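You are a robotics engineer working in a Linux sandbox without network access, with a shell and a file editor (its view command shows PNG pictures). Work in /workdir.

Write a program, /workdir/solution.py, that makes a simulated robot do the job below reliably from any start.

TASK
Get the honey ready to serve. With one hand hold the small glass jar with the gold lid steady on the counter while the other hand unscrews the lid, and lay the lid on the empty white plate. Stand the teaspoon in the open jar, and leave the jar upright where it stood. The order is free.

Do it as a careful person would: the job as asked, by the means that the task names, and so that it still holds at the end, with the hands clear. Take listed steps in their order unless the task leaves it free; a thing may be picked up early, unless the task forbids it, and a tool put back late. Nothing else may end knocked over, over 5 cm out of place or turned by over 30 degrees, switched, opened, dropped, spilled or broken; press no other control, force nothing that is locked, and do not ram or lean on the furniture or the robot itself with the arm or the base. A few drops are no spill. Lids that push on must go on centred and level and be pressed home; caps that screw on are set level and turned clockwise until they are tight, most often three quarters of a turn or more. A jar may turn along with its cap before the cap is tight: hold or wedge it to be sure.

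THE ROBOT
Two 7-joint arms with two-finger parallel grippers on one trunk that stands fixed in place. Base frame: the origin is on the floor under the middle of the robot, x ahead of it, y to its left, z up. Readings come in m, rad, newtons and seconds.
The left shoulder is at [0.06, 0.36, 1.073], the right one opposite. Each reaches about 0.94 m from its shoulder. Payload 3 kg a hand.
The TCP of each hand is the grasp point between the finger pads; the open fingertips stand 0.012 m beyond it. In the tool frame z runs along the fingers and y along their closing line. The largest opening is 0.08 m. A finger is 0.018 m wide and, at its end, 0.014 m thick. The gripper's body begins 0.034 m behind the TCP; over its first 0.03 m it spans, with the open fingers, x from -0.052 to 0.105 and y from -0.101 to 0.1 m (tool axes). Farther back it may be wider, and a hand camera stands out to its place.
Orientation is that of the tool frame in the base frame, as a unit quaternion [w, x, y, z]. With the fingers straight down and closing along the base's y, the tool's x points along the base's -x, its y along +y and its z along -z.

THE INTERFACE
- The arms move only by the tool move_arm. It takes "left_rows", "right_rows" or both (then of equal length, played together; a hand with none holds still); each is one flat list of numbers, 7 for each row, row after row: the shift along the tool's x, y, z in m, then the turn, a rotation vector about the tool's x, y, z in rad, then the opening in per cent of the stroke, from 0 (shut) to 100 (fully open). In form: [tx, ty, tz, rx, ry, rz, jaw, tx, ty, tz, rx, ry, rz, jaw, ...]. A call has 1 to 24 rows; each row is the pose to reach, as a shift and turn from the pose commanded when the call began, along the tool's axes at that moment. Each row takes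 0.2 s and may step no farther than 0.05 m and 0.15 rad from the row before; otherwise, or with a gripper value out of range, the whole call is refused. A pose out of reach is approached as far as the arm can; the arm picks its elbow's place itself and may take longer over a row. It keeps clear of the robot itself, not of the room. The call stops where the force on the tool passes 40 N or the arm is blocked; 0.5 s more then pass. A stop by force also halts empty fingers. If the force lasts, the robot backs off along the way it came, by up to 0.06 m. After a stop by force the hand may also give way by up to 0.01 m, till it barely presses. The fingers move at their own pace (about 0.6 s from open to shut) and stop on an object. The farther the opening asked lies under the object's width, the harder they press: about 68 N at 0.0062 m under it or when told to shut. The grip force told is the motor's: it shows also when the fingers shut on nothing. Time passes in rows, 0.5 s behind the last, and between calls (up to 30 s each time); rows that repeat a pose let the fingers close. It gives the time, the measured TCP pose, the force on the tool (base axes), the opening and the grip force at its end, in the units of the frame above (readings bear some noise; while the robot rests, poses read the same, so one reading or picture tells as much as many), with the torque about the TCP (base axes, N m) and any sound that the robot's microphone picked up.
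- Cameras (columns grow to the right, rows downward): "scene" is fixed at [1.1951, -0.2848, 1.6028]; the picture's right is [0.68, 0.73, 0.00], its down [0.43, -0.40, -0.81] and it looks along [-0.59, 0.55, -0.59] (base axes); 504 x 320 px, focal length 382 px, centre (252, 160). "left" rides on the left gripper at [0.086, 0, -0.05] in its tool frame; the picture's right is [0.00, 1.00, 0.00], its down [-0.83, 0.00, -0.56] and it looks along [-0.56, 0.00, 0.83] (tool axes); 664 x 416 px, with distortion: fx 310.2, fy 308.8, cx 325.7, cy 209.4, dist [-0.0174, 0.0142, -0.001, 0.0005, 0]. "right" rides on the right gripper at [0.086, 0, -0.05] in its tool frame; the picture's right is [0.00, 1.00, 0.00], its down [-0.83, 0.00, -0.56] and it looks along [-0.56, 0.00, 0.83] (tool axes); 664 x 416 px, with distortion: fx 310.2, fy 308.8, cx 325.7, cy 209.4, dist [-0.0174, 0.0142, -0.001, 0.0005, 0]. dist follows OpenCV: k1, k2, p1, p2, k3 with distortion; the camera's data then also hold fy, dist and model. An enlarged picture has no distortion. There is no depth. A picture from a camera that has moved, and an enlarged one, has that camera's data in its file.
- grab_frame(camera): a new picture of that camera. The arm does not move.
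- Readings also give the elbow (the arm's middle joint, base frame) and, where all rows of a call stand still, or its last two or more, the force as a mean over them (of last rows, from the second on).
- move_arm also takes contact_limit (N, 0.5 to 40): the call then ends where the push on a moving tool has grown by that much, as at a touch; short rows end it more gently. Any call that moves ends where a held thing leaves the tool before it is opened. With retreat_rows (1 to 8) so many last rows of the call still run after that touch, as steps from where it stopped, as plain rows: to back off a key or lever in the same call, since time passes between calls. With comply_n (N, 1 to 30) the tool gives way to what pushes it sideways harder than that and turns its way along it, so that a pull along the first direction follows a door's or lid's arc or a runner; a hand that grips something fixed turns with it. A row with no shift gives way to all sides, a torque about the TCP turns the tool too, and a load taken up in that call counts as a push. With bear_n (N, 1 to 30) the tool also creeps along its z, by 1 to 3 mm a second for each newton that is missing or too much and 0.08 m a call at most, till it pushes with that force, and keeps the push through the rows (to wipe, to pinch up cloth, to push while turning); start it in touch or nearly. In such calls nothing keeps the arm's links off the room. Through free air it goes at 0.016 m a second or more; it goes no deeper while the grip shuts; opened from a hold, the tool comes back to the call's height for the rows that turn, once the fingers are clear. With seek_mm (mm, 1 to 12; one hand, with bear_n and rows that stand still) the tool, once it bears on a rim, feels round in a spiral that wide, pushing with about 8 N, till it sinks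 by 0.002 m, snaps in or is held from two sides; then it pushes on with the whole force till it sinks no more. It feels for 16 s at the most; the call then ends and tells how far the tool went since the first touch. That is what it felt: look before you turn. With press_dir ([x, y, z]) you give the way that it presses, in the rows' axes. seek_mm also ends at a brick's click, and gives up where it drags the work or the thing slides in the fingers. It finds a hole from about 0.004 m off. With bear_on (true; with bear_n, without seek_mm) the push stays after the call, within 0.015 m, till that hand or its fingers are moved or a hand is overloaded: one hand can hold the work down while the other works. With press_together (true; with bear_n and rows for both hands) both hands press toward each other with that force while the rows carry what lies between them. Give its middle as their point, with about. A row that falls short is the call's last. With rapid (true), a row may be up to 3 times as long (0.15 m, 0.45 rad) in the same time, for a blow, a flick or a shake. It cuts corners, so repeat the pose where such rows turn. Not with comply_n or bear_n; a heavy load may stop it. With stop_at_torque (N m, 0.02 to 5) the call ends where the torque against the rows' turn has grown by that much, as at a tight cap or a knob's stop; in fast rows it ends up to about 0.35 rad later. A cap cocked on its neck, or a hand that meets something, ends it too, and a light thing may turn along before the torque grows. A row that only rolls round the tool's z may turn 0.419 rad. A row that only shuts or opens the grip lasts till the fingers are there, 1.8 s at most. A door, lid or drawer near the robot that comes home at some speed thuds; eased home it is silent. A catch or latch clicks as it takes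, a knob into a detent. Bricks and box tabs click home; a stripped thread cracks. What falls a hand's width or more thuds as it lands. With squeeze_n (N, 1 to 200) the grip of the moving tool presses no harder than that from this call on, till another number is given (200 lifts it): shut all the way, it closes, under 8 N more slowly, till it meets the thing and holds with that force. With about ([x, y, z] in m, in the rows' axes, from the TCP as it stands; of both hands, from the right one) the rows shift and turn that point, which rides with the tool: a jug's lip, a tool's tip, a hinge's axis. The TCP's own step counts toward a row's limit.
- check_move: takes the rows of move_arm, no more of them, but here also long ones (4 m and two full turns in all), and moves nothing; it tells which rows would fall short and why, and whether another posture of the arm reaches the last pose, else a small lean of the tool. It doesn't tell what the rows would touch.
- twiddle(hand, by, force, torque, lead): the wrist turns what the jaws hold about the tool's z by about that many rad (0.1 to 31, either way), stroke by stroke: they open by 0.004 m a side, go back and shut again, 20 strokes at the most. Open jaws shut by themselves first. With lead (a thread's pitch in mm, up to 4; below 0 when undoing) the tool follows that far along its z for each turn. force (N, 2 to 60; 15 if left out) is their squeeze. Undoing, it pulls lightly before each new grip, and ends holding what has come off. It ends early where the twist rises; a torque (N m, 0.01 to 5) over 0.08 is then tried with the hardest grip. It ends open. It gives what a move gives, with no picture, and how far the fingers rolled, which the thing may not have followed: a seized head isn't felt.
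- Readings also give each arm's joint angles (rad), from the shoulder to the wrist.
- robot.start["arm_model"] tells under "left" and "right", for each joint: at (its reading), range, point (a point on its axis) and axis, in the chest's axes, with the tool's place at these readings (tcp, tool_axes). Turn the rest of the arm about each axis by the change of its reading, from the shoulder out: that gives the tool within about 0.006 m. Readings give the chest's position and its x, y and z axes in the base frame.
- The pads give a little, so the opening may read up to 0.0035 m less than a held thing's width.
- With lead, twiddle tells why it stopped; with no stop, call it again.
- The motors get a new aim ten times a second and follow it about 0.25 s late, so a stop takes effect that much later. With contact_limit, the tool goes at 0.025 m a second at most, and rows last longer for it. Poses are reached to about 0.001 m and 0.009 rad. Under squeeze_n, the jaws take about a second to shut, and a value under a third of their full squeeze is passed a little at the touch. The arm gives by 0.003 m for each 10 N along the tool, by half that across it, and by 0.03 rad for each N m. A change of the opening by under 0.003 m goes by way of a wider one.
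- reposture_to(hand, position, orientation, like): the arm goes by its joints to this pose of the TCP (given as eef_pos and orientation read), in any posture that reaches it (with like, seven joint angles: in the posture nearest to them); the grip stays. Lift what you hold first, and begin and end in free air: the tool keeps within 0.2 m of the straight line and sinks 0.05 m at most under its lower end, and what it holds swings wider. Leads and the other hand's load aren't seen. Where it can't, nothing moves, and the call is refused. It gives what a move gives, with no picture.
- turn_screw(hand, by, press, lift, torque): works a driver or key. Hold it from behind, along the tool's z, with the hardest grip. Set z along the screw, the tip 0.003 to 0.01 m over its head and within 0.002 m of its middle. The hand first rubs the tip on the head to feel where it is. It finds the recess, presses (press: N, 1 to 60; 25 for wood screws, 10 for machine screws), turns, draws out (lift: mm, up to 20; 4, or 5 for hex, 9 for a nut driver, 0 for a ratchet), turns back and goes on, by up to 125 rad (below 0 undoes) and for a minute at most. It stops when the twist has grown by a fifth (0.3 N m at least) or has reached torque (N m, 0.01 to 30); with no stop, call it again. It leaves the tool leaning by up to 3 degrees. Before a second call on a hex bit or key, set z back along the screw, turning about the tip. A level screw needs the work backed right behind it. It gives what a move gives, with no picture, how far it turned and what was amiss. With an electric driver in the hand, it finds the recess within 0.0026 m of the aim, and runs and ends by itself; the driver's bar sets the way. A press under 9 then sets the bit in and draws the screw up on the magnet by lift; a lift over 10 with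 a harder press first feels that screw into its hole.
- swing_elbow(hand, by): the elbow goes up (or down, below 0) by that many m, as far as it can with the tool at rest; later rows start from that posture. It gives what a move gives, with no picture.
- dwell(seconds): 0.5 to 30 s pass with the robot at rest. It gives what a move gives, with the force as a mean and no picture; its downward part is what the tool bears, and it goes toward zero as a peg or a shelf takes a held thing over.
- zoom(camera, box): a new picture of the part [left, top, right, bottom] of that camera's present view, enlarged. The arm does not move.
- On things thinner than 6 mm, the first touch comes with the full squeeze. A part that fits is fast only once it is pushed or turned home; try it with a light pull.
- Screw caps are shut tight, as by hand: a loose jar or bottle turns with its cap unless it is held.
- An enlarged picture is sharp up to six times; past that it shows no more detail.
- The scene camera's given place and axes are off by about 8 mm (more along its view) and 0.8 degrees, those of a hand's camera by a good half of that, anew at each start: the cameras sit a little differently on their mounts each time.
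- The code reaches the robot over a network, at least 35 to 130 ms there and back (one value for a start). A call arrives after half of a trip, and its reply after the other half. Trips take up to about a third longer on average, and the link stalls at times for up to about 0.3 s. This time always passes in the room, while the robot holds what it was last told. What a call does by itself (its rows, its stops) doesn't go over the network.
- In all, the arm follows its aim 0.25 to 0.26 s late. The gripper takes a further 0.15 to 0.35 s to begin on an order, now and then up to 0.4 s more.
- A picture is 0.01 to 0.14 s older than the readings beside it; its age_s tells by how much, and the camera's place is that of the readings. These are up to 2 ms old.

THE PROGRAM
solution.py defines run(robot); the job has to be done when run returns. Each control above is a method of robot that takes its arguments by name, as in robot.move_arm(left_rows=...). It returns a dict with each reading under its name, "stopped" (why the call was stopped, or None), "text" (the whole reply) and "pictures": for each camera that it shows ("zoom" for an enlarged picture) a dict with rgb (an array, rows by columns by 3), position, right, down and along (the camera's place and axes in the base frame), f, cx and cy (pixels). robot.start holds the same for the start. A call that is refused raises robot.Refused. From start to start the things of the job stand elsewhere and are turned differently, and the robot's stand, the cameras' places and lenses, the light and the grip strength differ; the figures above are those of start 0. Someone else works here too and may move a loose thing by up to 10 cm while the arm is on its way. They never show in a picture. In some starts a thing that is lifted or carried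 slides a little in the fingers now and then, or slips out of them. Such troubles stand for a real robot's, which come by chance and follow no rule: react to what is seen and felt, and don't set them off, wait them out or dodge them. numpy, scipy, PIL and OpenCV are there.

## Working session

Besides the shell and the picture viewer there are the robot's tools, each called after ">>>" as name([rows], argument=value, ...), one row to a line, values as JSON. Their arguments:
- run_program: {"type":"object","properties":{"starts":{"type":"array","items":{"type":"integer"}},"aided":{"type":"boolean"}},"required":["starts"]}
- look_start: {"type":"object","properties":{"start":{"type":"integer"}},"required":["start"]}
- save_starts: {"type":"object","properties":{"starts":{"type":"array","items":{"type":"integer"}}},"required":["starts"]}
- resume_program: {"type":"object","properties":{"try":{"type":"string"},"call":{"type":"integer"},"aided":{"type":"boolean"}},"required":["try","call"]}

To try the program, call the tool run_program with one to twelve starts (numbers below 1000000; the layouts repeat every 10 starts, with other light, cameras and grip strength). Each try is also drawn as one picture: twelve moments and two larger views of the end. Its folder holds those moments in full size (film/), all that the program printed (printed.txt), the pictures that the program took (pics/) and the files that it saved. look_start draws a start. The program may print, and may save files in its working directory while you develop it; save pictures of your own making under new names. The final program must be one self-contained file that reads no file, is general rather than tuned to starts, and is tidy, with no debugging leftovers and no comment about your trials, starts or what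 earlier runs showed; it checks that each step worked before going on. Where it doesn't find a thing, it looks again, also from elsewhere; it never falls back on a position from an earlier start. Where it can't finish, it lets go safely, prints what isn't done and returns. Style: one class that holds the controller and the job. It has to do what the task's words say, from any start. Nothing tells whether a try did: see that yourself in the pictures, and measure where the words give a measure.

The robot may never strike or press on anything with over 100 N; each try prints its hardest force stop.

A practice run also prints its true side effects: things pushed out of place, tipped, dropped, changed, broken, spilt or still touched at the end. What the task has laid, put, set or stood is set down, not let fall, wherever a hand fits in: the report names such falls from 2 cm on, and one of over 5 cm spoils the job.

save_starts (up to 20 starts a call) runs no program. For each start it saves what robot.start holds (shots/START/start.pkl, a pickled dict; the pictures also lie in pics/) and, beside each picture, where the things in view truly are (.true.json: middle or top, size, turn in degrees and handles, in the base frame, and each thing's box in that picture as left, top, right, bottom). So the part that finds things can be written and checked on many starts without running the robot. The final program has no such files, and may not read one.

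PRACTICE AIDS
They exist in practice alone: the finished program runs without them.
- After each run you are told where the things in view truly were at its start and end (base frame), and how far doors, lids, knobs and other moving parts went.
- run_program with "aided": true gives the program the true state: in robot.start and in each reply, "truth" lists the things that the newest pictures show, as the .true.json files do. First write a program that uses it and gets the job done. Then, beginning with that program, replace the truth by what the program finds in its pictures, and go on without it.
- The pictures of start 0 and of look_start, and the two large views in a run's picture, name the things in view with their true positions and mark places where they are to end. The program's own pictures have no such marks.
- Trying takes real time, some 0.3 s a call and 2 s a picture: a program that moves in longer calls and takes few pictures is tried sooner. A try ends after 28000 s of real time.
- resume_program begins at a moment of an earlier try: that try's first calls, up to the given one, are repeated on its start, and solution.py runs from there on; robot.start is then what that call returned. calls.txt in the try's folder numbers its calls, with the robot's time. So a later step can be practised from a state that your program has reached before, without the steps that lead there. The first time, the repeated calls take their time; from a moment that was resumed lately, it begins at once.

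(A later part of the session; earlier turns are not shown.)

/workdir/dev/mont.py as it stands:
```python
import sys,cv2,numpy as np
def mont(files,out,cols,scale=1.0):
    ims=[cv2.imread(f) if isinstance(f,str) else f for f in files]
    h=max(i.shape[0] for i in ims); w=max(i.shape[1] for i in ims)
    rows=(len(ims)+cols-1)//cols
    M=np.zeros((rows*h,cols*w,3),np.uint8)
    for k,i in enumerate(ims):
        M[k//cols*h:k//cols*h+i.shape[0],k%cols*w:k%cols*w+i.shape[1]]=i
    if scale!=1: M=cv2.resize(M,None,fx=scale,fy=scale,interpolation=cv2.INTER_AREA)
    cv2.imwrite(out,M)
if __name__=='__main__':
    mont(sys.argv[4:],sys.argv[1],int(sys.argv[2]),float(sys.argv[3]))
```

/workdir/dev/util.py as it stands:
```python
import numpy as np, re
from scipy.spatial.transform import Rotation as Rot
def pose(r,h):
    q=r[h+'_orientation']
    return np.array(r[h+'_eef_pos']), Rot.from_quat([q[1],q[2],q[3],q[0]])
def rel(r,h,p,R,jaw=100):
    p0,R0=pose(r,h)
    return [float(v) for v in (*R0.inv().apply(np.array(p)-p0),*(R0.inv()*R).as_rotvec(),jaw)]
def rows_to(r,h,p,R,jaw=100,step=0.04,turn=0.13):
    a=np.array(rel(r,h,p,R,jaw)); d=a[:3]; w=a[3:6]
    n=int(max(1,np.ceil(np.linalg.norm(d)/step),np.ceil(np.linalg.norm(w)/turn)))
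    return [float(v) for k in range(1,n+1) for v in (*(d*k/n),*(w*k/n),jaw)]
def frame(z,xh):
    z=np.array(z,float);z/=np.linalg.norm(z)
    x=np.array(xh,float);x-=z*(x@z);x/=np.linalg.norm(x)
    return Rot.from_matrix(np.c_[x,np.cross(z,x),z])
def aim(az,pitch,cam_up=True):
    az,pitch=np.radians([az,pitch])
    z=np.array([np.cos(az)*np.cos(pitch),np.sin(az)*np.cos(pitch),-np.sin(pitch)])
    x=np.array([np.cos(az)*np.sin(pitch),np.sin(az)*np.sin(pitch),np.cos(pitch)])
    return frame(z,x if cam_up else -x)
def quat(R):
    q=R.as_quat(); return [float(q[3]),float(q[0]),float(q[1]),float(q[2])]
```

```bash
cd /workdir; cat $(ls -d runs/* | tail -1)/printed.txt | sed 's/the arm would meet the other arm/OTHER/g; s/no clear posture reaches the last pose from here/NOPOST/'| cut -c1-170
```

```text
[0.489, -0.082, -0.03, 2.335, 2.155, 0.979, 0.703] [0.1123, -0.3373, 1.3953] [0.5487, -0.0052, 1.1502]
pitch 90 camup False [0.45, -0.145, -0.206, 1.641, -0.028, 1.644, -1.503]
    az -200 every row is in reach
    az -170 every row is in reach
    az -150 every row is in reach
    az -130 every row is in reach
    az -110 every row is in reach
    az -90 every row is in reach
    az -70 every row is in reach
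    az -50 every row is in reach
    az -20 every row is in reach
pitch 75 camup False [0.422, -0.154, -0.276, 1.663, 0.216, 1.63, -1.587]
    az -200 : row 1, 2 (row 1: the arm is stretched; short by 0.077 m and 0.506 rad; another posture of the arm reaches the last pose)
    az -170 : row 1 (row 1: the arm is stretched; short by 0.045 m and 0.227 rad; another posture of the arm reaches the last pose)
    az -150 : row 1 (row 1: the arm is stretched; short by 0.013 m and 0.052 rad; another posture of the arm reaches the last pose)
    az -130 every row is in reach
    az -110 every row is in reach
    az -90 every row is in reach
    az -70 every row is in reach
    az -50 every row is in reach
    az -20 every row is in reach
pitch 60 camup False [0.51, -0.159, -0.447, 1.702, 0.449, 1.635, -1.662]
    az -200 : row 1, 2 (row 1: the arm is stretched; short by 0.127 m and 0.803 rad; another posture of the arm reaches the last pose)
    az -170 : row 1, 2 (row 1: the arm is stretched; short by 0.081 m and 0.401 rad; another posture of the arm reaches the last pose)
    az -150 : row 1 (row 1: the arm is stretched; short by 0.037 m and 0.14 rad; another posture of the arm reaches the last pose)
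    az -130 every row is in reach
    az -110 every row is in reach
    az -90 every row is in reach
    az -70 every row is in reach
    az -50 every row is in reach
    az -20 every row is in reach
pitch 45 camup False [0.319, -0.138, -0.365, 1.754, 0.717, 1.681, -1.765]
    az -200 : row 1, 2 (row 1: the arm is stretched; short by 0.149 m and 0.89 rad; NOPOST; it does with the tool turned by [-0.175, -0.489, 0.0
    az -170 : row 1, 2 (row 1: the arm is stretched; short by 0.096 m and 0.471 rad; another posture of the arm reaches the last pose)
    az -150 : row 1, 2 (row 1: the arm is stretched; short by 0.046 m and 0.175 rad; another posture of the arm reaches the last pose)
    az -130 every row is in reach
    az -110 every row is in reach
    az -90 every row is in reach
    az -70 every row is in reach
    az -50 every row is in reach
    az -20 every row is in reach
pitch 30 camup False [0.168, -0.108, -0.302, 1.812, 0.965, 1.759, -1.845]
    az -200 : row 1, 2 (row 1: the arm is stretched; short by 0.16 m and 0.925 rad; NOPOST)
    az -170 : row 1, 2 (row 1: the arm is stretched; short by 0.1 m and 0.471 rad; NOPOST; it does with the tool turned by [-0.122, -0.401, 0.31
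    az -150 : row 1, 2 (row 1: the arm is stretched; short by 0.044 m and 0.175 rad; another posture of the arm reaches the last pose)
    az -130 every row is in reach
    az -110 every row is in reach
    az -90 every row is in reach
    az -70 every row is in reach
    az -50 every row is in reach
    az -20 every row is in reach
pitch 45 camup True [-0.183, -0.129, 0.091, 1.747, 0.773, 1.721, 1.342]
    az -200 : row 1, 2 (row 1: the arm is stretched; short by 0.15 m and 0.89 rad; NOPOST; it does with the tool turned by [-0.175, -0.489, 0.0]
    az -170 : row 1, 2 (row 1: the arm is stretched; short by 0.095 m and 0.454 rad; another posture of the arm reaches the last pose)
    az -150 : row 1, 2 (row 1: the arm is stretched; short by 0.044 m and 0.175 rad; another posture of the arm reaches the last pose)
    az -130 every row is in reach
    az -110 every row is in reach
    az -90 every row is in reach
    az -70 every row is in reach
    az -50 every row is in reach
    az -20 : row 1, 2 (row 1: joint 7 at its end (1 is at the shoulder); short by 0.075 m and 0.454 rad; another posture of the arm reaches the last pose)
pitch 30 camup True [-0.197, -0.101, 0.038, 1.806, 0.995, 1.787, 1.279]
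    az -200 : row 1, 2 (row 1: the arm is stretched; short by 0.16 m and 0.925 rad; NOPOST)
    az -170 : row 1, 2 (row 1: the arm is stretched; short by 0.099 m and 0.471 rad; NOPOST; it does with the tool turned by [-0.262, -0.052, 0.
    az -150 : row 1, 2 (row 1: the arm is stretched; short by 0.044 m and 0.175 rad; another posture of the arm reaches the last pose)
    az -130 every row is in reach
    az -110 every row is in reach
    az -90 every row is in reach
    az -70 every row is in reach
    az -50 every row is in reach
    az -20 : row 1, 2 (row 1: joint 7 at its end (1 is at the shoulder); short by 0.058 m and 0.349 rad; another posture of the arm reaches the last pose)
pitch 15 camup True [-0.209, -0.072, 0.002, 1.883, 1.208, 1.864, 1.22]
    az -200 : row 1, 2 (row 1: the arm is stretched; short by 0.16 m and 0.89 rad; NOPOST)
    az -170 : row 1, 2 (row 1: the arm is stretched; short by 0.096 m and 0.436 rad; NOPOST; it does with the tool turned by [-0.14, -0.017, 0.5
    az -150 : row 1, 2 (row 1: the arm is stretched; short by 0.037 m and 0.14 rad; another posture of the arm reaches the last pose)
    az -130 every row is in reach
    az -110 every row is in reach
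    az -90 every row is in reach
    az -70 every row is in reach
    az -50 every row is in reach
    az -20 every row is in reach
pitch 0 camup True [-0.215, -0.037, -0.023, 1.969, 1.417, 1.958, 1.176]
    az -200 : row 1, 2 (row 1: the arm is stretched; short by 0.154 m and 0.838 rad; NOPOST)
    az -170 : row 1, 2 (row 1: the arm is stretched; short by 0.089 m and 0.401 rad; NOPOST; it does with the tool turned by [0.0, 0.0, 0.524] r
    az -150 : row 1 (row 1: the arm is stretched; short by 0.026 m and 0.105 rad; another posture of the arm reaches the last pose)
    az -130 every row is in reach
    az -110 every row is in reach
    az -90 every row is in reach
    az -70 every row is in reach
    az -50 every row is in reach
    az -20 every row is in reach
```

```bash
cd /workdir; cat > solution.py <<'E'
import sys; sys.path.insert(0,'/workdir/dev')
from util import *
def run(robot):
    r=robot.start
    J=np.array([0.55,0.0,1.15])
    Rh=aim(90,0)
    r=robot.move_arm(left_rows=rows_to(r,'left',[0.5,0.3,1.35],aim(0,90,False)))
    r=robot.reposture_to(hand='right',position=list(J),orientation=quat(Rh))
    print(r['right_joint angles'],r['right_elbow'],r['right_eef_pos'])
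    r=robot.move_arm(right_rows=[0,0,0,0,0,0,87]*3)
    # left hand top-down, camera away from the holder, comes sideways
    R=aim(-90,90,False)
    r=robot.reposture_to(hand='left',position=[0.55,0.15,1.2],orientation=quat(R))
    for dx,dz in ((0,0.037),(0.07,0.037),(0,0.06)):
        r=robot.move_arm(left_rows=rows_to(r,'left',J+[dx,0.06,dz],R))
        r=robot.move_arm(left_rows=rows_to(r,'left',J+[dx,-0.03,dz],R,step=0.005),contact_limit=3)
        print(dx,dz,r['stopped'],np.array(r['left_eef_pos'])-J,r['left_ft_force'],r['right_ft_force'],r['left_torque'],r['right_torque'])
        print([l for l in r['text'].split('\n') if not l.startswith(('left_','right_','chest'))])
        robot.zoom(camera='scene',box=[0,0,252,160])
        r=robot.move_arm(left_rows=rows_to(r,'left',J+[dx,0.06,dz],R))
E
```

```text
(no output)
```

>>> run_program(starts=[3], aided=true)

```text
start 3: the program ran to its end; ended at 28 s after 16 calls; force stops 0; side effects: none; picture: runs/004_start3/film.png
truly, at the start (base frame, m): honey jar middle [0.602, 0.001, 0.973], turned 156.0 degrees; side plate middle [0.8, 0.338, 0.935], turned 130.0 degrees; teaspoon middle [0.671, -0.314, 0.932], turned -96.0 degrees; honey jar top [0.602, 0.001, 0.929], turned 156.0 degrees; lid middle [0.602, 0.001, 1.017], turned 156.0 degrees
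truly, at the end (base frame, m): honey jar middle [0.602, 0.001, 0.973], turned 156.0 degrees; side plate middle [0.8, 0.338, 0.935], turned 130.0 degrees; teaspoon middle [0.671, -0.314, 0.932], turned -96.0 degrees; honey jar top [0.602, 0.001, 0.929], turned 156.0 degrees; lid middle [0.602, 0.001, 1.017], turned 156.0 degrees
[0.211, 0.056, 0.138, 2.196, 1.794, 1.297, 0.857] [0.1559, -0.3293, 1.3815] [0.5504, 0.0003, 1.1496]
0 0.037 stopped in row 14 (left hand): the force on the tool changed by as much as was asked (hand on the other arm); the commanded pose now lies on the row's line, as far along as the tool got [0.0007 0.0021 0.037 ] [0.9, 0.3, -0.3] [0.3, 0.1, -0.9] [-0.05, 0.01, 0.0] [-0.01, 0.0, 0.01]
['t: 13.4', "left joints allow a turn about the tool's z of: [2.618, -2.967]", "stopped in row 14 (left hand): the force on the tool changed by as much as was asked (hand on the other arm); the commanded pose now lies on the row's line, as far along as the tool got"]
0.07 0.037 None [ 0.0702 -0.0293  0.0376] [0.8, 0.1, 0.7] [0.6, 0.4, 0.6] [0.0, 0.0, 0.01] [0.0, 0.0, -0.02]
['t: 20.1', "left joints allow a turn about the tool's z of: [2.793, -3.142]"]
0 0.06 stopped in row 17 (left hand): the force on the tool changed by as much as was asked; the commanded pose now lies on the row's line, as far along as the tool got [-0.0003 -0.0137  0.0599] [-1.6, 0.3, 1.5] [-0.1, 0.6, -0.3] [0.01, -0.02, -0.02] [0.04, 0.03, 0.05]
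['t: 26.5', "left joints allow a turn about the tool's z of: [2.793, -2.967]", "stopped in row 17 (left hand): the force on the tool changed by as much as was asked; the commanded pose now lies on the row's line, as far along as the tool got"]
```

```bash
cd /workdir; cat > solution.py <<'E'
import sys; sys.path.insert(0,'/workdir/dev')
from util import *
import json
def proj(p,X):
    d=np.array(X)-p['position']; z=d@p['along']
    return np.array([p['cx']+p['f']*(d@p['right'])/z, p['cy']+p['f']*(d@p['down'])/z])
def zoomat(robot,cam,X,size):
    p=robot.grab_frame(camera=cam)['pictures'][cam]
    u=proj(p,X); s=size*p['f']/np.linalg.norm(np.array(X)-p['position'])/2
    H,W=p['rgb'].shape[:2]
    b=[max(0,u[0]-s),max(0,u[1]-s*H/W),min(W,u[0]+s),min(H,u[1]+s*H/W)]
    return robot.zoom(camera=cam,box=[float(v) for v in b])
def run(robot):
    r=robot.start
    C=r['pictures']['scene']['position']
    P=np.array([0.72,0.15,1.2]); y=(C-P)/np.linalg.norm(C-P)
    z=np.cross(y,[0,0,1.0]); z/=np.linalg.norm(z)
    if z[1]>0: z=-z
    x=np.cross(y,z)
    R=frame(z,x if x[2]>0 else -x)
    r=robot.reposture_to(hand='left',position=list(P),orientation=quat(R))
    r=robot.dwell(seconds=1)
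    print(r['left_eef_pos'],r['left_orientation'],r['left_joint angles'])
    zoomat(robot,'scene',P-0.05*z+R.apply([0.02,0,0]),0.28)
    zoomat(robot,'scene',P-0.15*z,0.6)
    R2=frame(z,y)
    r=robot.reposture_to(hand='left',position=list(P),orientation=quat(R2))
    r=robot.dwell(seconds=1)
    print(r['left_eef_pos'],r['left_orientation'],r['left_joint angles'])
    zoomat(robot,'scene',P-0.05*z,0.36)
    r=robot.reposture_to(hand='left',position=[0.5,0.45,1.3],orientation=quat(aim(0,90,False)))
    # low view of jar, spoon
    R=aim(0,5)
    r=robot.reposture_to(hand='right',position=[0.40,-0.3,1.1],orientation=quat(R))
    print(r['right_joint angles'])
    r=robot.move_arm(right_rows=rows_to(r,'right',[0.40,-0.314,0.96],aim(0,0)))
    r=robot.dwell(seconds=1)
    print(r['right_eef_pos'],r['right_joint angles'])
    zoomat(robot,'right',[0.671,-0.314,0.932],0.2)
    r=robot.move_arm(right_rows=rows_to(r,'right',[0.40,-0.2,0.94],aim(35,0)))
    r=robot.dwell(seconds=1)
    print(r['right_eef_pos'],r['right_joint angles'])
    zoomat(robot,'right',[0.602,0.001,0.975],0.2)
    zoomat(robot,'right',[0.8,0.338,0.935],0.28)
    robot.grab_frame(camera='scene')
E
```

```text
(no output)
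```

>>> run_program(starts=[3], aided=true)

```text
start 3: the program crashed; ended at 5 s after 7 calls; force stops 0; side effects: none; picture: runs/005_start3/film.png
truly, at the start (base frame, m): honey jar middle [0.602, 0.001, 0.973], turned 156.0 degrees; side plate middle [0.8, 0.338, 0.935], turned 130.0 degrees; teaspoon middle [0.671, -0.314, 0.932], turned -96.0 degrees; honey jar top [0.602, 0.001, 0.929], turned 156.0 degrees; lid middle [0.602, 0.001, 1.017], turned 156.0 degrees
truly, at the end (base frame, m): honey jar middle [0.602, 0.001, 0.973], turned 156.0 degrees; side plate middle [0.8, 0.338, 0.935], turned 130.0 degrees; teaspoon middle [0.671, -0.314, 0.932], turned -96.0 degrees; honey jar top [0.602, 0.001, 0.929], turned 156.0 degrees; lid middle [0.602, 0.001, 1.017], turned 156.0 degrees; middle unit top drawer middle [0.745, 0.257, 0.77], slid to 0.0 (shut 0.0, open 0.48)
truly, parts that move: middle unit top drawer slides from 0 (shut) to 480 (open) mm: 0 at the start, 0 to 0 on the way, 0 at the end
[0.7199, 0.1504, 1.1997] [-0.405, -0.287, 0.646, -0.58] [-0.525, 0.648, 0.731, 1.435, 1.15, 1.513, 0.684]
Traceback (most recent call last):
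  File "solution.py", line 27, in run
    r=robot.reposture_to(hand='left',position=list(P),orientation=quat(R2))
Refused: it found no way there; nothing moved
```

```bash
cd /workdir; D=$(ls -d runs/* | tail -1); ls $D/pics; python3 dev/mont.py dev/m.png 3 1 $(ls $D/pics/*zoom.png)
```

```text
000_left.json
000_left.png
000_right.json
000_right.png
000_scene.json
000_scene.png
003_scene.json
003_scene.png
004_zoom.json
004_zoom.png
005_scene.json
005_scene.png
006_zoom.json
006_zoom.png
```

View /workdir/dev/m.png

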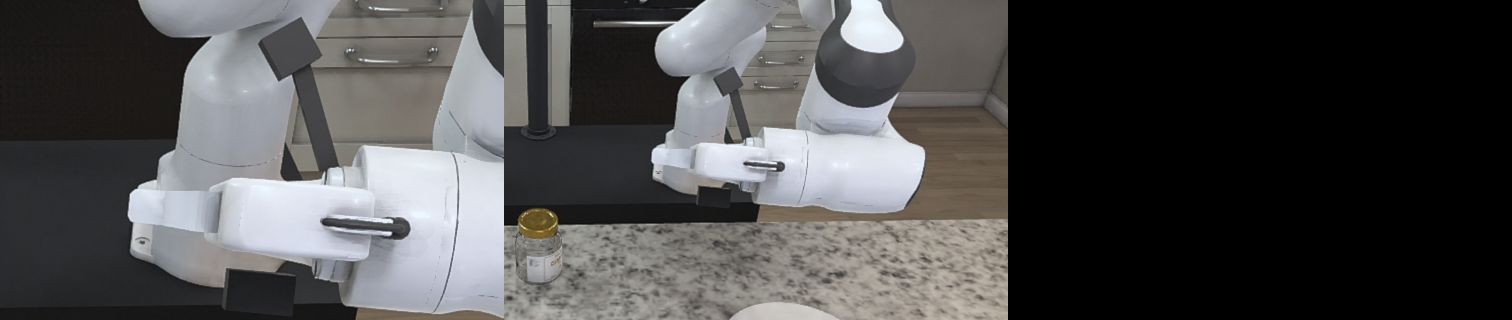

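```bash
cd /workdir; python3 - <<'E'
s=open('solution.py').read()
a=s.index("    C=r['pictures']"); b=s.index("    # low view")
open('solution.py','w').write(s[:a]+s[b:])
E
```

```text
(no output)
```

>>> run_program(starts=[3], aided=true)

```text
start 3: the program crashed; ended at 0 s after 1 calls; force stops 0; side effects: none; picture: runs/006_start3/film.png
truly, at the start (base frame, m): honey jar middle [0.602, 0.001, 0.973], turned 156.0 degrees; side plate middle [0.8, 0.338, 0.935], turned 130.0 degrees; teaspoon middle [0.671, -0.314, 0.932], turned -96.0 degrees; honey jar top [0.602, 0.001, 0.929], turned 156.0 degrees; lid middle [0.602, 0.001, 1.017], turned 156.0 degrees
truly, at the end (base frame, m): honey jar middle [0.602, 0.001, 0.973], turned 156.0 degrees; side plate middle [0.8, 0.338, 0.935], turned 130.0 degrees; teaspoon middle [0.671, -0.314, 0.932], turned -96.0 degrees; honey jar top [0.602, 0.001, 0.929], turned 156.0 degrees; lid middle [0.602, 0.001, 1.017], turned 156.0 degrees
Traceback (most recent call last):
  File "solution.py", line 17, in run
    r=robot.reposture_to(hand='right',position=[0.40,-0.3,1.1],orientation=quat(R))
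Refused: it found no way there; nothing moved
```

```bash
cd /workdir; D=$(ls -d runs/* | tail -1); ls $D/pics; python3 dev/mont.py dev/m.png 2 1 $(ls $D/pics/*zoom.png) $(ls $D/pics/*scene.png | tail -1)
```

```text
000_left.json
000_left.png
000_right.json
000_right.png
000_scene.json
000_scene.pngls: cannot access 'runs/006_start3/pics/*zoom.png': No such file or directory
```

View /workdir/dev/m.png

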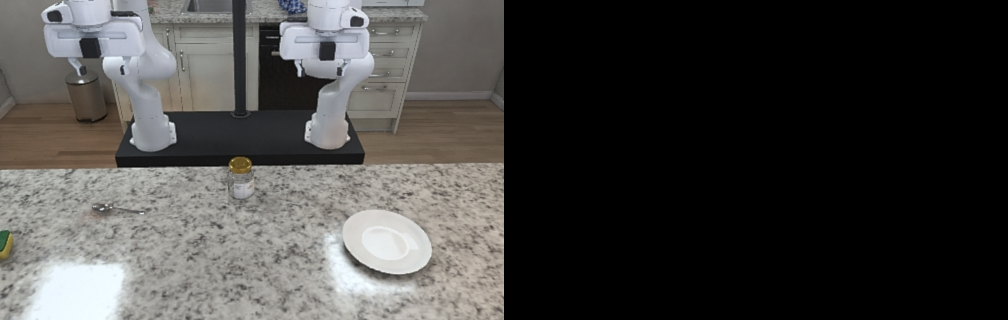

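```bash
cd /workdir; cat > dev/kin.py <<'E'
import numpy as np
from scipy.spatial.transform import Rotation as Rot
class Arm:
    def __init__(s,start,h):
        m=start['arm_model'][h]
        s.h=h
        s.at=np.array(m['at']); s.lo,s.hi=np.array(m['range']).T
        c=np.array(start['chest position'])
        s.pt=np.array(m['point'])+c
        s.ax=np.array(m['axis']); s.ax/=np.linalg.norm(s.ax,axis=1)[:,None]
        s.tcp=np.array(m['tcp'])+c
        s.R0=Rot.from_matrix(np.array(m['tool_axes']).T).as_matrix()
        s.K=np.cross(np.eye(3)[None],s.ax[:,None,:])
        s.KK=s.K@s.K
    def fk(s,q):
        q=np.atleast_2d(q); n=len(q); d=q-s.at
        R=np.broadcast_to(np.eye(3),(n,3,3)); t=np.zeros((n,3))
        P=np.empty((n,7,3)); A=np.empty((n,7,3))
        for j in range(7):
            P[:,j]=R@s.pt[j]+t; A[:,j]=R@s.ax[j]
            R=R@(np.eye(3)+np.sin(d[:,j,None,None])*s.K[j]+(1-np.cos(d[:,j,None,None]))*s.KK[j])
            t=P[:,j]-R@s.pt[j]
        return R@s.tcp+t,R@s.R0,P,A
    def ik(s,p,R,q,iters=40,margin=0.05):
        q=np.array(q,float)
        for i in range(iters+1):
            pp,RR,P,A=s.fk(q)
            w=Rot.from_matrix(R@RR.transpose(0,2,1)).as_rotvec()
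            e=np.c_[p-pp,0.25*w]
            if i==iters: break
            J=np.concatenate([np.cross(A,pp[:,None]-P),0.25*A],2)
            dq=(J@np.linalg.solve(J.transpose(0,2,1)@J+4e-4*np.eye(6),e[...,None]))[...,0]
            dq*=np.minimum(1,0.4/(np.abs(dq).max(1,keepdims=True)+1e-9))
            q=np.clip(q+dq,s.lo+margin,s.hi-margin)
        return q,np.linalg.norm(e,axis=1)
    def spheres(s,q):
        p,R,P,A=s.fk(q)
        S,E,W=P[:,1],P[:,3],P[:,5]; a4,a6=A[:,3],A[:,5]
        a5=A[:,4]*np.sign(np.sum(A[:,4]*(W-E),1))[:,None]
        z=R[:,:,2]; F=p-0.207*z
        L=[(S+0.5*(E-S),0.07),(E+0.06*a4,0.06),(E-0.06*a4,0.06),(W-0.28*a5,0.06),(W-0.21*a5+0.02*a6,0.06),
           (W-0.14*a5+0.07*a6,0.04),(W-0.07*a5+0.085*a6,0.04),(W+0.08*a6,0.052),(W+0.03*a6,0.055),(W-0.008*a6,0.05),
           (F-0.04*z,0.046),(F+0.01*z,0.046),(F+0.06*z,0.046)]
        return np.stack([c for c,_ in L],1),np.array([r for _,r in L])
E
cat > dev/overlay.py <<'E'
import sys,json,pickle,cv2,numpy as np
sys.path.insert(0,'/workdir/dev')
from kin import *
def proj(p,X):
    d=np.array(X)-p['position']; z=d@np.array(p['along'])
    return np.array([p['cx']+p['f']*(d@np.array(p['right']))/z, p['cy']+p['f']*(d@np.array(p['down']))/z]),z
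def draw(f,arms,k=2):
    im=cv2.resize(cv2.imread(f+'.png'),None,fx=k,fy=k); p=json.load(open(f+'.json'))
    for a,q in arms:
        C,r=a.spheres(q)
        for i,(c,rr) in enumerate(zip(C[0],r)):
            u,z=proj(p,c)
            cv2.circle(im,tuple(int(v*k) for v in u),int(rr*p['f']/z*k),(0,0,255) if i in(5,6,7) else (0,200,0),1)
    return im
if __name__=='__main__':
    from mont import mont
    ims=[]
    s=pickle.load(open('shots/3/start.pkl','rb'))
    ims.append(draw('runs/005_start3/pics/006_zoom',[(Arm(s,'left'),[-0.525, 0.648, 0.731, 1.435, 1.15, 1.513, 0.684])]))
    s=pickle.load(open('shots/0/start.pkl','rb'))
    ims.append(draw('runs/002_start0/pics/017_zoom',[(Arm(s,'left'),[1.19, -0.541, -1.093, 2.339, 1.4, 0.757, 1.023])]))
    for i in (7,8):
        s=pickle.load(open(f'shots/{i}/start.pkl','rb'))
        ims.append(draw(f'shots/{i}/pics/000_scene',[(Arm(s,h),s[h+'_joint angles']) for h in('left','right')]))
    mont(ims,'dev/m.png',2,0.9)
E
python3 dev/overlay.py
```

```text
(no output)
```

View /workdir/dev/m.png

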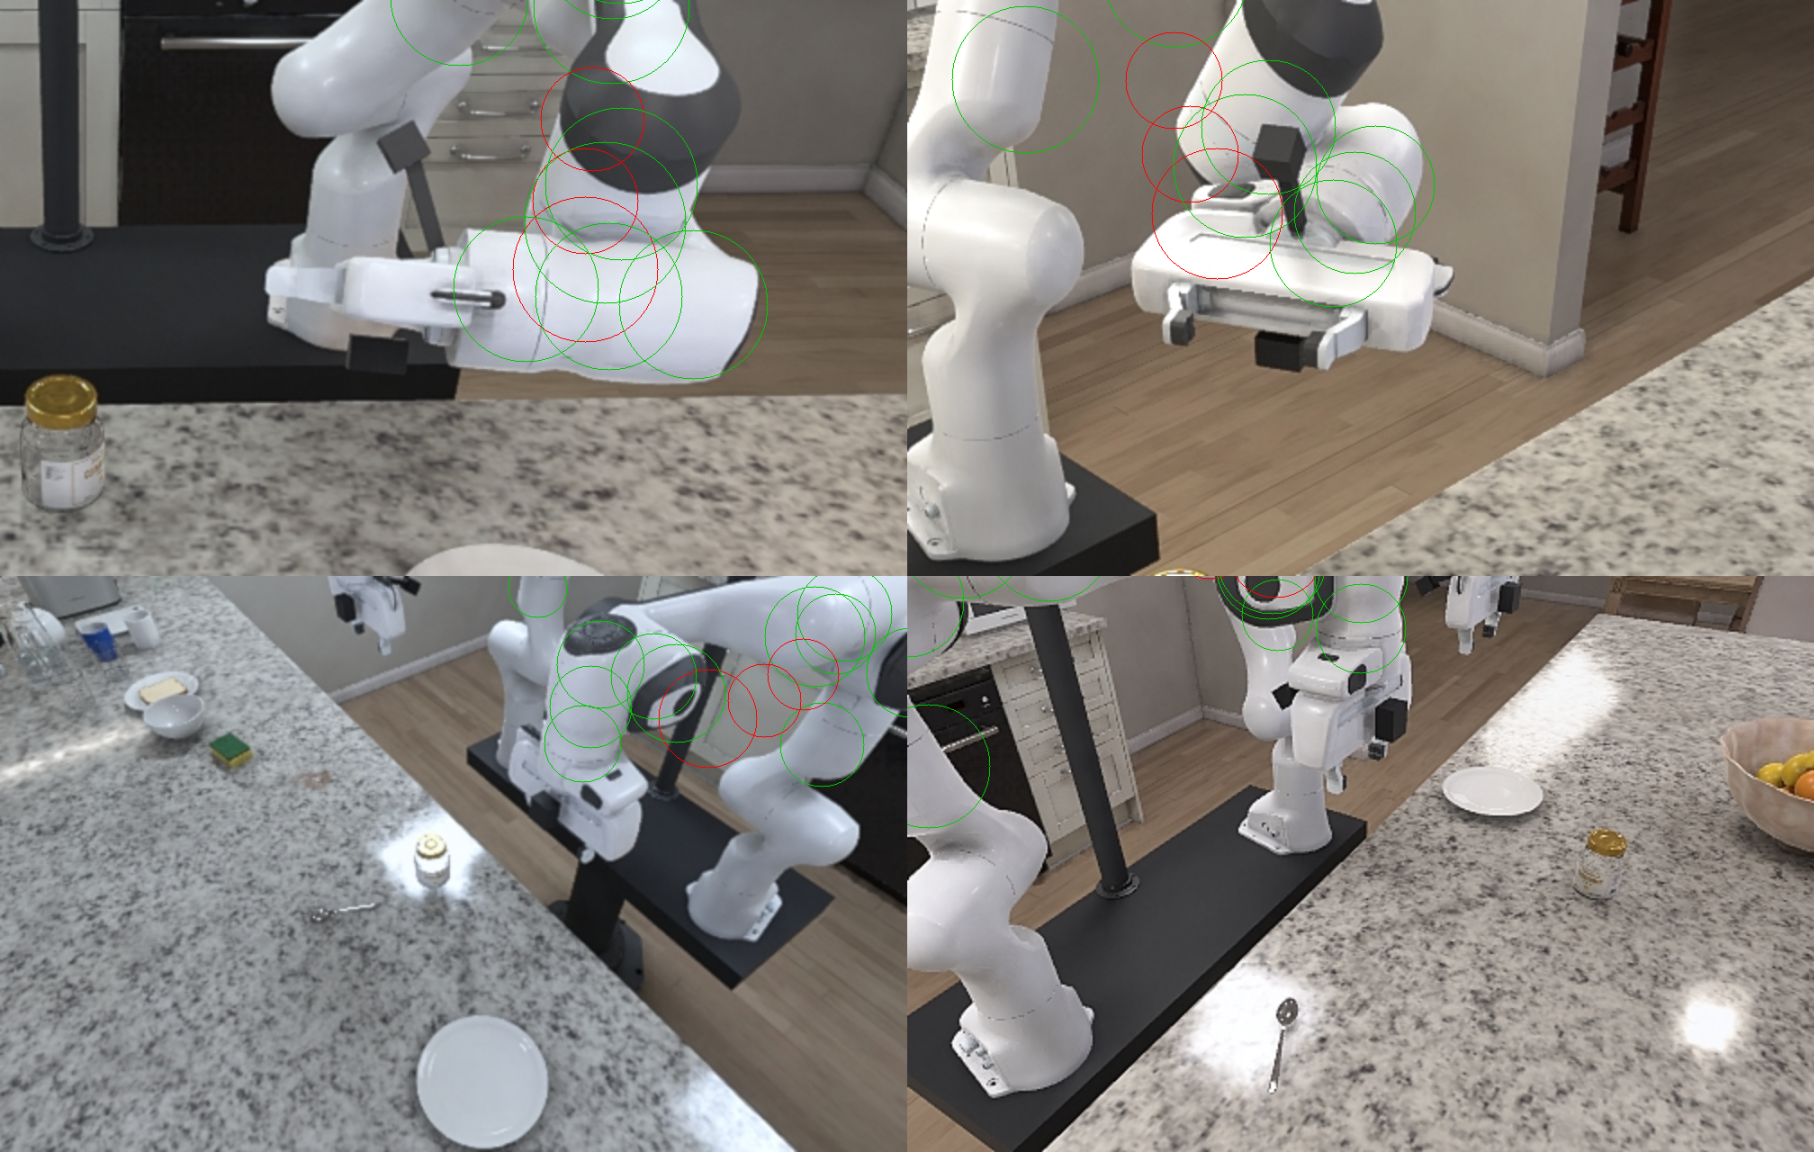

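```bash
cd /workdir; sed -i 's/a4,a6=A\[:,3\],A\[:,5\]/a4,a6=A[:,3],A[:,5]*(1 if s.h=="right" else -1)/' dev/kin.py
cat >> dev/kin.py <<'E'
def solve(a,p,R,n=24,floor=0.925,seed=0,q0=None):
    """best posture for each pose: (q, score)"""
    p=np.atleast_2d(p); R=np.array(R).reshape(-1,3,3); m=len(p)
    rng=np.random.default_rng(seed)
    home=np.array([0.2,0.1,0,1.9,0,1.4,0])
    S=home+rng.uniform(-1,1,(n,7))*[1.0,0.5,1.2,0.5,2.6,1.0,2.4]
    if q0 is not None: S[0]=q0
    S=np.clip(S,a.lo,a.hi)
    q,e=a.ik(np.repeat(p,n,0),np.repeat(R,n,0),np.tile(S,(m,1)),60)
    C,r=a.spheres(q)
    cl=(C[:,:,2]-r-floor).min(1)
    mg=np.minimum(q-a.lo,a.hi-q).min(1)
    sc=np.where(e<0.002,np.minimum(np.minimum(cl,0.04)/0.04,mg/0.4)-0.05*np.abs(q[:,2])-0.02*np.abs(q[:,0]),-9).reshape(m,n)
    k=sc.argmax(1); i=np.arange(m)*n+k
    return q[i],sc.max(1),cl[i]
E
cat > dev/study1.py <<'E'
import sys,pickle,time; sys.path.insert(0,'/workdir/dev')
from kin import *; from util import *
np.set_printoptions(precision=2,suppress=True,linewidth=200)
s=pickle.load(open('shots/0/start.pkl','rb'))
L,Rr=Arm(s,'left'),Arm(s,'right')
jars=[(0.588,0.189),(0.809,0.253),(0.844,0.137),(0.602,0.001),(0.57,-0.165),(0.732,0.244),(0.925,0.08),(0.45,0.0),(0.7,0.05),(0.75,0.05)]
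t=time.time()
for J in jars:
    print('jar',J)
    az=np.arange(0,151,15)
    q,sc,cl=solve(Rr,[[*J,0.987]]*len(az),[aim(a,8).as_matrix() for a in az])
    print('  R hold',{int(a):round(float(v),1) for a,v in zip(az,sc) if v>-1})
    az=np.arange(30,-151,-15)
    q,sc,cl=solve(L,[[*J,0.987]]*len(az),[aim(a,8).as_matrix() for a in az])
    print('  L hold',{int(a):round(float(v),1) for a,v in zip(az,sc) if v>-1})
    az=np.arange(30,-181,-15)
    q,sc,cl=solve(L,[[*J,1.022]]*len(az),[aim(a,55).as_matrix() for a in az])
    print('  L open',{int(a):round(float(v),1) for a,v in zip(az,sc) if v>-1})
print(time.time()-t)
E
python3 dev/study1.py
```

```text
jar (0.588, 0.189)
  R hold {0: 0.9, 15: 0.9, 30: 0.6, 60: 0.4, 75: 0.9, 90: 0.9, 105: 0.9, 120: 0.9, 135: 0.9}
  L hold {30: 0.9, 15: 0.9, 0: 0.6, -30: 0.2, -45: 0.9, -60: 0.9, -75: 0.9, -90: 0.9, -105: 0.9, -120: 0.9, -135: 0.9, -150: 0.9}
  L open {30: 1.0, 15: 1.0, 0: 1.0, -15: 1.0, -30: 0.9, -45: 0.9, -60: 1.0, -75: 1.0, -90: 1.0, -105: 1.0, -120: 1.0, -135: 1.0, -150: 1.0, -165: 1.0, -180: 1.0}
jar (0.809, 0.253)
  R hold {}
  L hold {30: 0.9, 15: 0.9, -30: 0.9, -45: 0.9, -60: 0.9, -75: 0.9, -90: 0.9}
  L open {30: 1.0, 15: 1.0, 0: 1.0, -15: 1.0, -30: 0.9, -45: 0.8, -60: 1.0, -75: 1.0, -90: 1.0, -105: 1.0}
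jar (0.844, 0.137)
  R hold {0: -0.1, 15: 0.5, 45: 0.9, 60: 0.9}
  L hold {30: 0.9, 15: 0.9, 0: 0.8, -30: 0.6, -45: 0.9, -60: 0.9, -75: 0.9, -90: 0.9}
  L open {30: 1.0, 15: 1.0, 0: 1.0, -15: 1.0, -30: 1.0, -45: 0.7, -60: 0.7, -75: 1.0, -90: 1.0}
jar (0.602, 0.001)
  R hold {0: 0.9, 15: 0.6, 45: 0.1, 60: 0.9, 75: 0.9, 90: 0.9, 105: 0.9, 120: 0.9, 135: 0.9, 150: 0.9}
  L hold {30: 0.9, 15: 0.9, 0: 0.9, -15: 0.6, -45: 0.1, -60: 0.9, -75: 0.9, -90: 0.9, -105: 0.9, -120: 0.9, -135: 0.9, -150: 0.9}
  L open {30: 1.0, 15: 1.0, 0: 1.0, -15: 1.0, -30: 1.0, -45: 0.9, -60: 0.9, -75: 1.0, -90: 1.0, -105: 1.0, -120: 1.0, -135: 1.0, -150: 1.0, -165: 1.0, -180: 1.0}
jar (0.57, -0.165)
  R hold {0: 0.8, 45: 0.9, 60: 0.9, 75: 0.9, 90: 0.9, 105: 0.9, 120: 0.9, 135: 0.9, 150: 0.9}
  L hold {30: 0.7, 15: 0.9, 0: 0.9, -15: 0.9, -30: 0.5, -60: 0.4, -75: 0.9, -90: 0.9, -105: 0.9, -120: 0.9, -135: 0.9}
  L open {30: 1.0, 15: 1.0, 0: 1.0, -15: 1.0, -30: 1.0, -45: 1.0, -60: 1.0, -75: 0.9, -90: 0.9, -105: 1.0, -120: 1.0, -135: 1.0, -150: 1.0}
jar (0.732, 0.244)
  R hold {0: 0.1, 15: 0.8, 30: 0.9, 45: 0.1, 60: 0.9, 75: 0.9, 90: 0.9}
  L hold {30: 0.9, 15: 0.9, -30: 0.8, -45: 0.9, -60: 0.9, -75: 0.9, -90: 0.9, -105: 0.9, -120: 0.9}
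  L open {30: 1.0, 15: 1.0, 0: 1.0, -15: 1.0, -30: 0.9, -45: 0.9, -60: 1.0, -75: 1.0, -90: 1.0, -105: 1.0, -120: 1.0, -135: 1.0, -150: 1.0}
jar (0.925, 0.08)
  R hold {}
  L hold {30: -0.3, 15: 0.4, 0: 0.9, -15: 0.2, -30: 0.9, -45: 0.9, -60: 0.9}
  L open {}
jar (0.45, 0.0)
  R hold {0: 0.9, 15: 0.9, 30: 0.2, 60: 0.6, 75: 0.9, 90: 0.9, 105: 0.9, 120: 0.9, 135: 0.9, 150: 0.9}
  L hold {30: 0.9, 15: 0.9, 0: 0.9, -15: 0.9, -30: 0.2, -60: 0.5, -75: 0.9, -90: 0.9, -105: 0.9, -120: 0.9, -135: 0.9, -150: 0.9}
  L open {30: 1.0, 15: 1.0, 0: 1.0, -15: 1.0, -30: 1.0, -45: 1.0, -60: 0.9, -75: 1.0, -90: 1.0, -105: 1.0, -120: 1.0, -135: 1.0, -150: 1.0, -165: 1.0, -180: 1.0}
jar (0.7, 0.05)
  R hold {0: 0.9, 15: 0.7, 45: 0.3, 60: 0.9, 75: 0.9, 90: 0.9, 105: 0.9, 120: 0.9}
  L hold {30: 0.9, 15: 0.9, 0: 0.9, -15: 0.1, -45: 0.8, -60: 0.9, -75: 0.9, -90: 0.9, -105: 0.9, -120: 0.9}
  L open {30: 1.0, 15: 1.0, 0: 1.0, -15: 1.0, -30: 1.0, -45: 0.9, -60: 0.7, -75: 1.0, -90: 1.0, -105: 1.0, -120: 1.0, -135: 1.0, -150: 1.0}
jar (0.75, 0.05)
  R hold {0: 0.9, 15: 0.7, 45: 0.6, 60: 0.9, 75: 0.9, 90: 0.9, 105: 0.9}
  L hold {30: 0.9, 15: 0.9, 0: 0.9, -45: 0.9, -60: 0.9, -75: 0.9, -90: 0.9, -105: 0.9}
  L open {30: 1.0, 15: 1.0, 0: 1.0, -15: 1.0, -30: 1.0, -45: 0.9, -60: 0.7, -75: 1.0, -90: 1.0, -105: 1.0, -120: 1.0}
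4.934616327285767
```

```bash
cd /workdir; cat > dev/proto.py <<'E'
import sys; sys.path.insert(0,'/workdir/dev')
from util import *; from kin import *
np.set_printoptions(precision=4,suppress=True,linewidth=200)
UP=np.array([0,0,1.0])
class P:
    def __init__(s,robot):
        s.rb=robot; s.r=dict(robot.start); s.arm={h:Arm(robot.start,h) for h in('left','right')} if 'arm_model' in robot.start else None
        s.jaw={'left':100,'right':100}
    def call(s,name,**k):
        r=getattr(s.rb,name)(**k); s.r.update(r)
        ex=[l for l in r['text'].split('\n') if not l.startswith(('left','right','chest','t:','taken'))and 'times;' not in l]
        if ex: print('   >>',name,ex)
        return r
    def go(s,h,p=None,R=None,jaw=None,step=0.04,turn=0.13,hold=1,**k):
        p0,R0=pose(s.r,h)
        if jaw is not None: s.jaw[h]=jaw
        rows=rows_to(s.r,h,p0 if p is None else p,R0 if R is None else R,s.jaw[h],step,turn)
        rows+=rows[-7:]*hold
        return s.call('move_arm',**{h+'_rows':rows},**k)
    def post(s,h,p,R,q=None):
        k={} if q is None else {'like':[float(v) for v in q]}
        return s.call('reposture_to',hand=h,position=[float(v) for v in p],orientation=quat(R),**k)
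    def st(s,tag,h):
        r=s.r; C,rr=s.arm[h].spheres(r[h+'_joint angles'])
        print(tag,h,'p',r[h+'_eef_pos'],'F',r[h+'_ft_force'],'T',r[h+'_torque'],'w',r[h+'_gripper_width'],r[h+'_gripper_force'],'q',r[h+'_joint angles'],'clr %.3f'%(C[0,:,2]-rr-0.925).min())
    def truth(s,names=('lid','honey jar','teaspoon','side plate'),show=True):
        T={}
        for o in s.r['truth']['things'] if isinstance(s.r['truth'],dict) else s.r['truth']:
            if 'centre' in o: T[o['name']]=o
        if show: print('   truth',{n:(T[n]['centre'],T[n]['yaw'],T[n]['tilt']) for n in names if n in T})
        return T
    def zoomat(s,cam,X,size):
        p=s.call('grab_frame',camera=cam)['pictures'][cam] if cam!='scene' else s.rb.start['pictures']['scene']
        d=np.array(X)-p['position']; z=d@p['along']
        u=np.array([p['cx']+p['f']*(d@p['right'])/z, p['cy']+p['f']*(d@p['down'])/z])
        w=size*p['f']/np.linalg.norm(d)/2; H,W=p['rgb'].shape[:2]
        b=[max(0,u[0]-w),max(0,u[1]-w*H/W),min(W,u[0]+w),min(H,u[1]+w*H/W)]
        return s.call('zoom',camera=cam,box=[float(v) for v in b])
E
cat > solution.py <<'E'
import sys; sys.path.insert(0,'/workdir/dev')
from proto import *
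def run(robot):
    s=P(robot); T=s.truth()
    J=np.array([*T['lid']['centre'][:2],0.925]); PL=np.array(T['side plate']['centre'])
    Rh=aim(90,8); zh=np.array([0,1.0,0]); H=J+[0,0,0.06]-0.004*zh
    q,sc,cl=solve(s.arm['right'],H,Rh.as_matrix()); print(q,sc,cl)
    s.post('right',H-0.08*zh+0.1*UP,Rh,q[0]); s.st('pre','right')
    s.go('right',H-0.08*zh,Rh); s.st('low','right')
    s.zoomat('right',J+[0,0,0.07],0.25)
    s.go('right',H,Rh,step=0.01,contact_limit=4); s.st('in','right')
    s.go('right',jaw=0,hold=3,squeeze_n=60); s.st('shut','right')
    s.zoomat('scene',J+[0,0,0.07],0.3); s.truth()
    a0,a1=-125,-55
    G=J+[0,0,0.098]
    q,sc,cl=solve(s.arm['left'],G,aim(-90,55).as_matrix()); print(q,sc,cl)
    s.post('left',G+[0,0.06,0.12],aim(-90,55),q[0]); s.st('pre','left')
    s.call('grab_frame',camera='left')
    s.go('left',G+[0,0,0.03],aim(-90,55))
    s.go('left',G,aim(-90,55),step=0.01,contact_limit=4); s.st('in','left')
    s.zoomat('scene',J+[0,0,0.1],0.3)
    s.call('grab_frame',camera='left')
    for k in range(8):
        s.go('left',G,aim(a0,55)); s.st('back','left')
        s.go('left',jaw=0,hold=3,squeeze_n=60); s.st('shut','left'); s.st('shut','right')
        for a in (a0+10,a0+35,a1):
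            s.go('left',G,aim(a,55),turn=0.1,hold=0); s.st('turn %d'%a,'left'); print('      R',s.r['right_ft_force'],s.r['right_torque'])
        s.zoomat('scene',J+[0,0,0.1],0.3); s.truth()
        p0=pose(s.r,'left')[0]
        r=s.go('left',p0+0.015*UP,step=0.002,contact_limit=5); s.st('pull','left')
        if not r['stopped']: break
        s.go('left',p0)
        s.go('left',jaw=100,hold=3)
    s.go('left',pose(s.r,'left')[0]+[0,0.0,0.02])
    s.zoomat('scene',J+[0,0,0.1],0.3); s.truth()
    s.call('grab_frame',camera='left');s.call('grab_frame',camera='right')
E
```

```text
(no output)
```

>>> run_program(starts=[3], aided=true)

```text
start 3: the program ran to its end; ended at 72 s after 51 calls; force stops 0; side effects: honey jar is still touched; honey jar/cap is still touched; picture: runs/007_start3/film.png
truly, at the start (base frame, m): honey jar middle [0.602, 0.001, 0.973], turned 156.0 degrees; side plate middle [0.8, 0.338, 0.935], turned 130.0 degrees; teaspoon middle [0.671, -0.314, 0.932], turned -96.0 degrees; honey jar top [0.602, 0.001, 0.929], turned 156.0 degrees; lid middle [0.602, 0.001, 1.017], turned 156.0 degrees
truly, at the end (base frame, m): honey jar middle [0.603, 0.001, 0.977], turned 157.0 degrees; side plate middle [0.8, 0.338, 0.935], turned 130.0 degrees; teaspoon middle [0.671, -0.314, 0.932], turned -96.0 degrees; honey jar top [0.603, 0.0, 0.933], turned 157.0 degrees; lid middle [0.602, 0.0, 1.058], turned 77.0 degrees
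truly, parts that move: middle unit top drawer slides from 0 (shut) to 480 (open) mm: 0 at the start, 0 to 0 on the way, 0 at the end
.5] T [0.01, -0.11, -0.06] w 0.0584 59.5 q [0.829, 0.269, -0.365, 1.951, 0.902, 0.841, 1.471] clr 0.172
      R [-2.1, 0.1, -1.4] [0.01, 0.04, 0.05]
turn -55 left p [0.6019, 0.0008, 1.0235] F [1.6, 0.0, -0.3] T [-0.03, -0.08, -0.06] w 0.0584 58.9 q [0.983, 0.204, -0.386, 2.122, 0.869, 0.353, 2.051] clr 0.173
      R [-0.6, -0.6, -2.2] [-0.01, 0.07, 0.01]
   truth {'lid': ([0.602, 0.0, 1.022], 6.0, 1), 'honey jar': ([0.603, 0.0, 0.975], 157.0, 1), 'teaspoon': ([0.671, -0.314, 0.932], -96.0, 0), 'side plate': ([0.8, 0.338, 0.935], 130.0, 0)}
   >> move_arm ["stopped in row 4 (left hand): the force on the tool changed by as much as was asked; the commanded pose now lies on the row's line, as far along as the tool got"]
pull left p [0.6023, 0.0011, 1.0258] F [1.6, 0.5, -2.2] T [-0.07, -0.12, 0.0] w 0.0584 59.6 q [1.0, 0.202, -0.403, 2.122, 0.859, 0.354, 2.065] clr 0.175
back left p [0.6015, 0.0013, 1.0228] F [-0.2, 0.1, -0.8] T [-0.02, -0.02, -0.02] w 0.08 0.1 q [0.675, 0.436, -0.295, 1.648, 0.744, 1.316, 1.075] clr 0.172
shut left p [0.602, 0.0011, 1.0228] F [0.8, -0.4, 0.4] T [-0.03, -0.07, -0.01] w 0.0578 59.3 q [0.714, 0.442, -0.342, 1.644, 0.763, 1.325, 1.066] clr 0.173
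shut right p [0.6025, -0.0028, 0.9883] F [-0.5, 0.6, -3.0] T [-0.01, -0.06, 0.01] w 0.069 59.6 q [0.353, 0.422, -0.037, 2.032, 1.749, 1.278, 0.674] clr 0.037
turn -115 left p [0.602, 0.0011, 1.023] F [1.2, 0.4, 0.1] T [0.04, -0.02, -0.08] w 0.0578 59.6 q [0.74, 0.389, -0.353, 1.738, 0.806, 1.204, 1.169] clr 0.173
      R [-0.9, 0.3, -2.1] [0.01, -0.05, 0.02]
turn -90 left p [0.6017, 0.0011, 1.0233] F [2.8, -1.1, 0.9] T [-0.03, 0.01, -0.07] w 0.0578 59.4 q [0.827, 0.267, -0.363, 1.955, 0.906, 0.84, 1.47] clr 0.172
      R [-1.9, 0.5, -2.3] [-0.03, -0.06, 0.08]
turn -55 left p [0.6016, 0.0009, 1.0233] F [-1.1, 0.6, 1.4] T [-0.04, -0.02, -0.03] w 0.0578 58.5 q [0.986, 0.204, -0.389, 2.122, 0.855, 0.354, 2.072] clr 0.174
      R [0.2, -0.6, -3.2] [0.01, 0.0, -0.01]
   truth {'lid': ([0.602, 0.001, 1.024], 77.0, 1), 'honey jar': ([0.603, 0.001, 0.976], 157.0, 1), 'teaspoon': ([0.671, -0.314, 0.932], -96.0, 0), 'side plate': ([0.8, 0.338, 0.935], 130.0, 0)}
pull left p [0.6017, -0.0, 1.0381] F [0.0, -0.2, -0.5] T [-0.01, 0.02, 0.01] w 0.0578 59.6 q [1.194, 0.202, -0.609, 2.112, 0.864, 0.401, 2.084] clr 0.188
   truth {'lid': ([0.602, 0.0, 1.058], 77.0, 1), 'honey jar': ([0.603, 0.0, 0.977], 157.0, 1), 'teaspoon': ([0.671, -0.314, 0.932], -96.0, 0), 'side plate': ([0.8, 0.338, 0.935], 130.0, 0)}
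```

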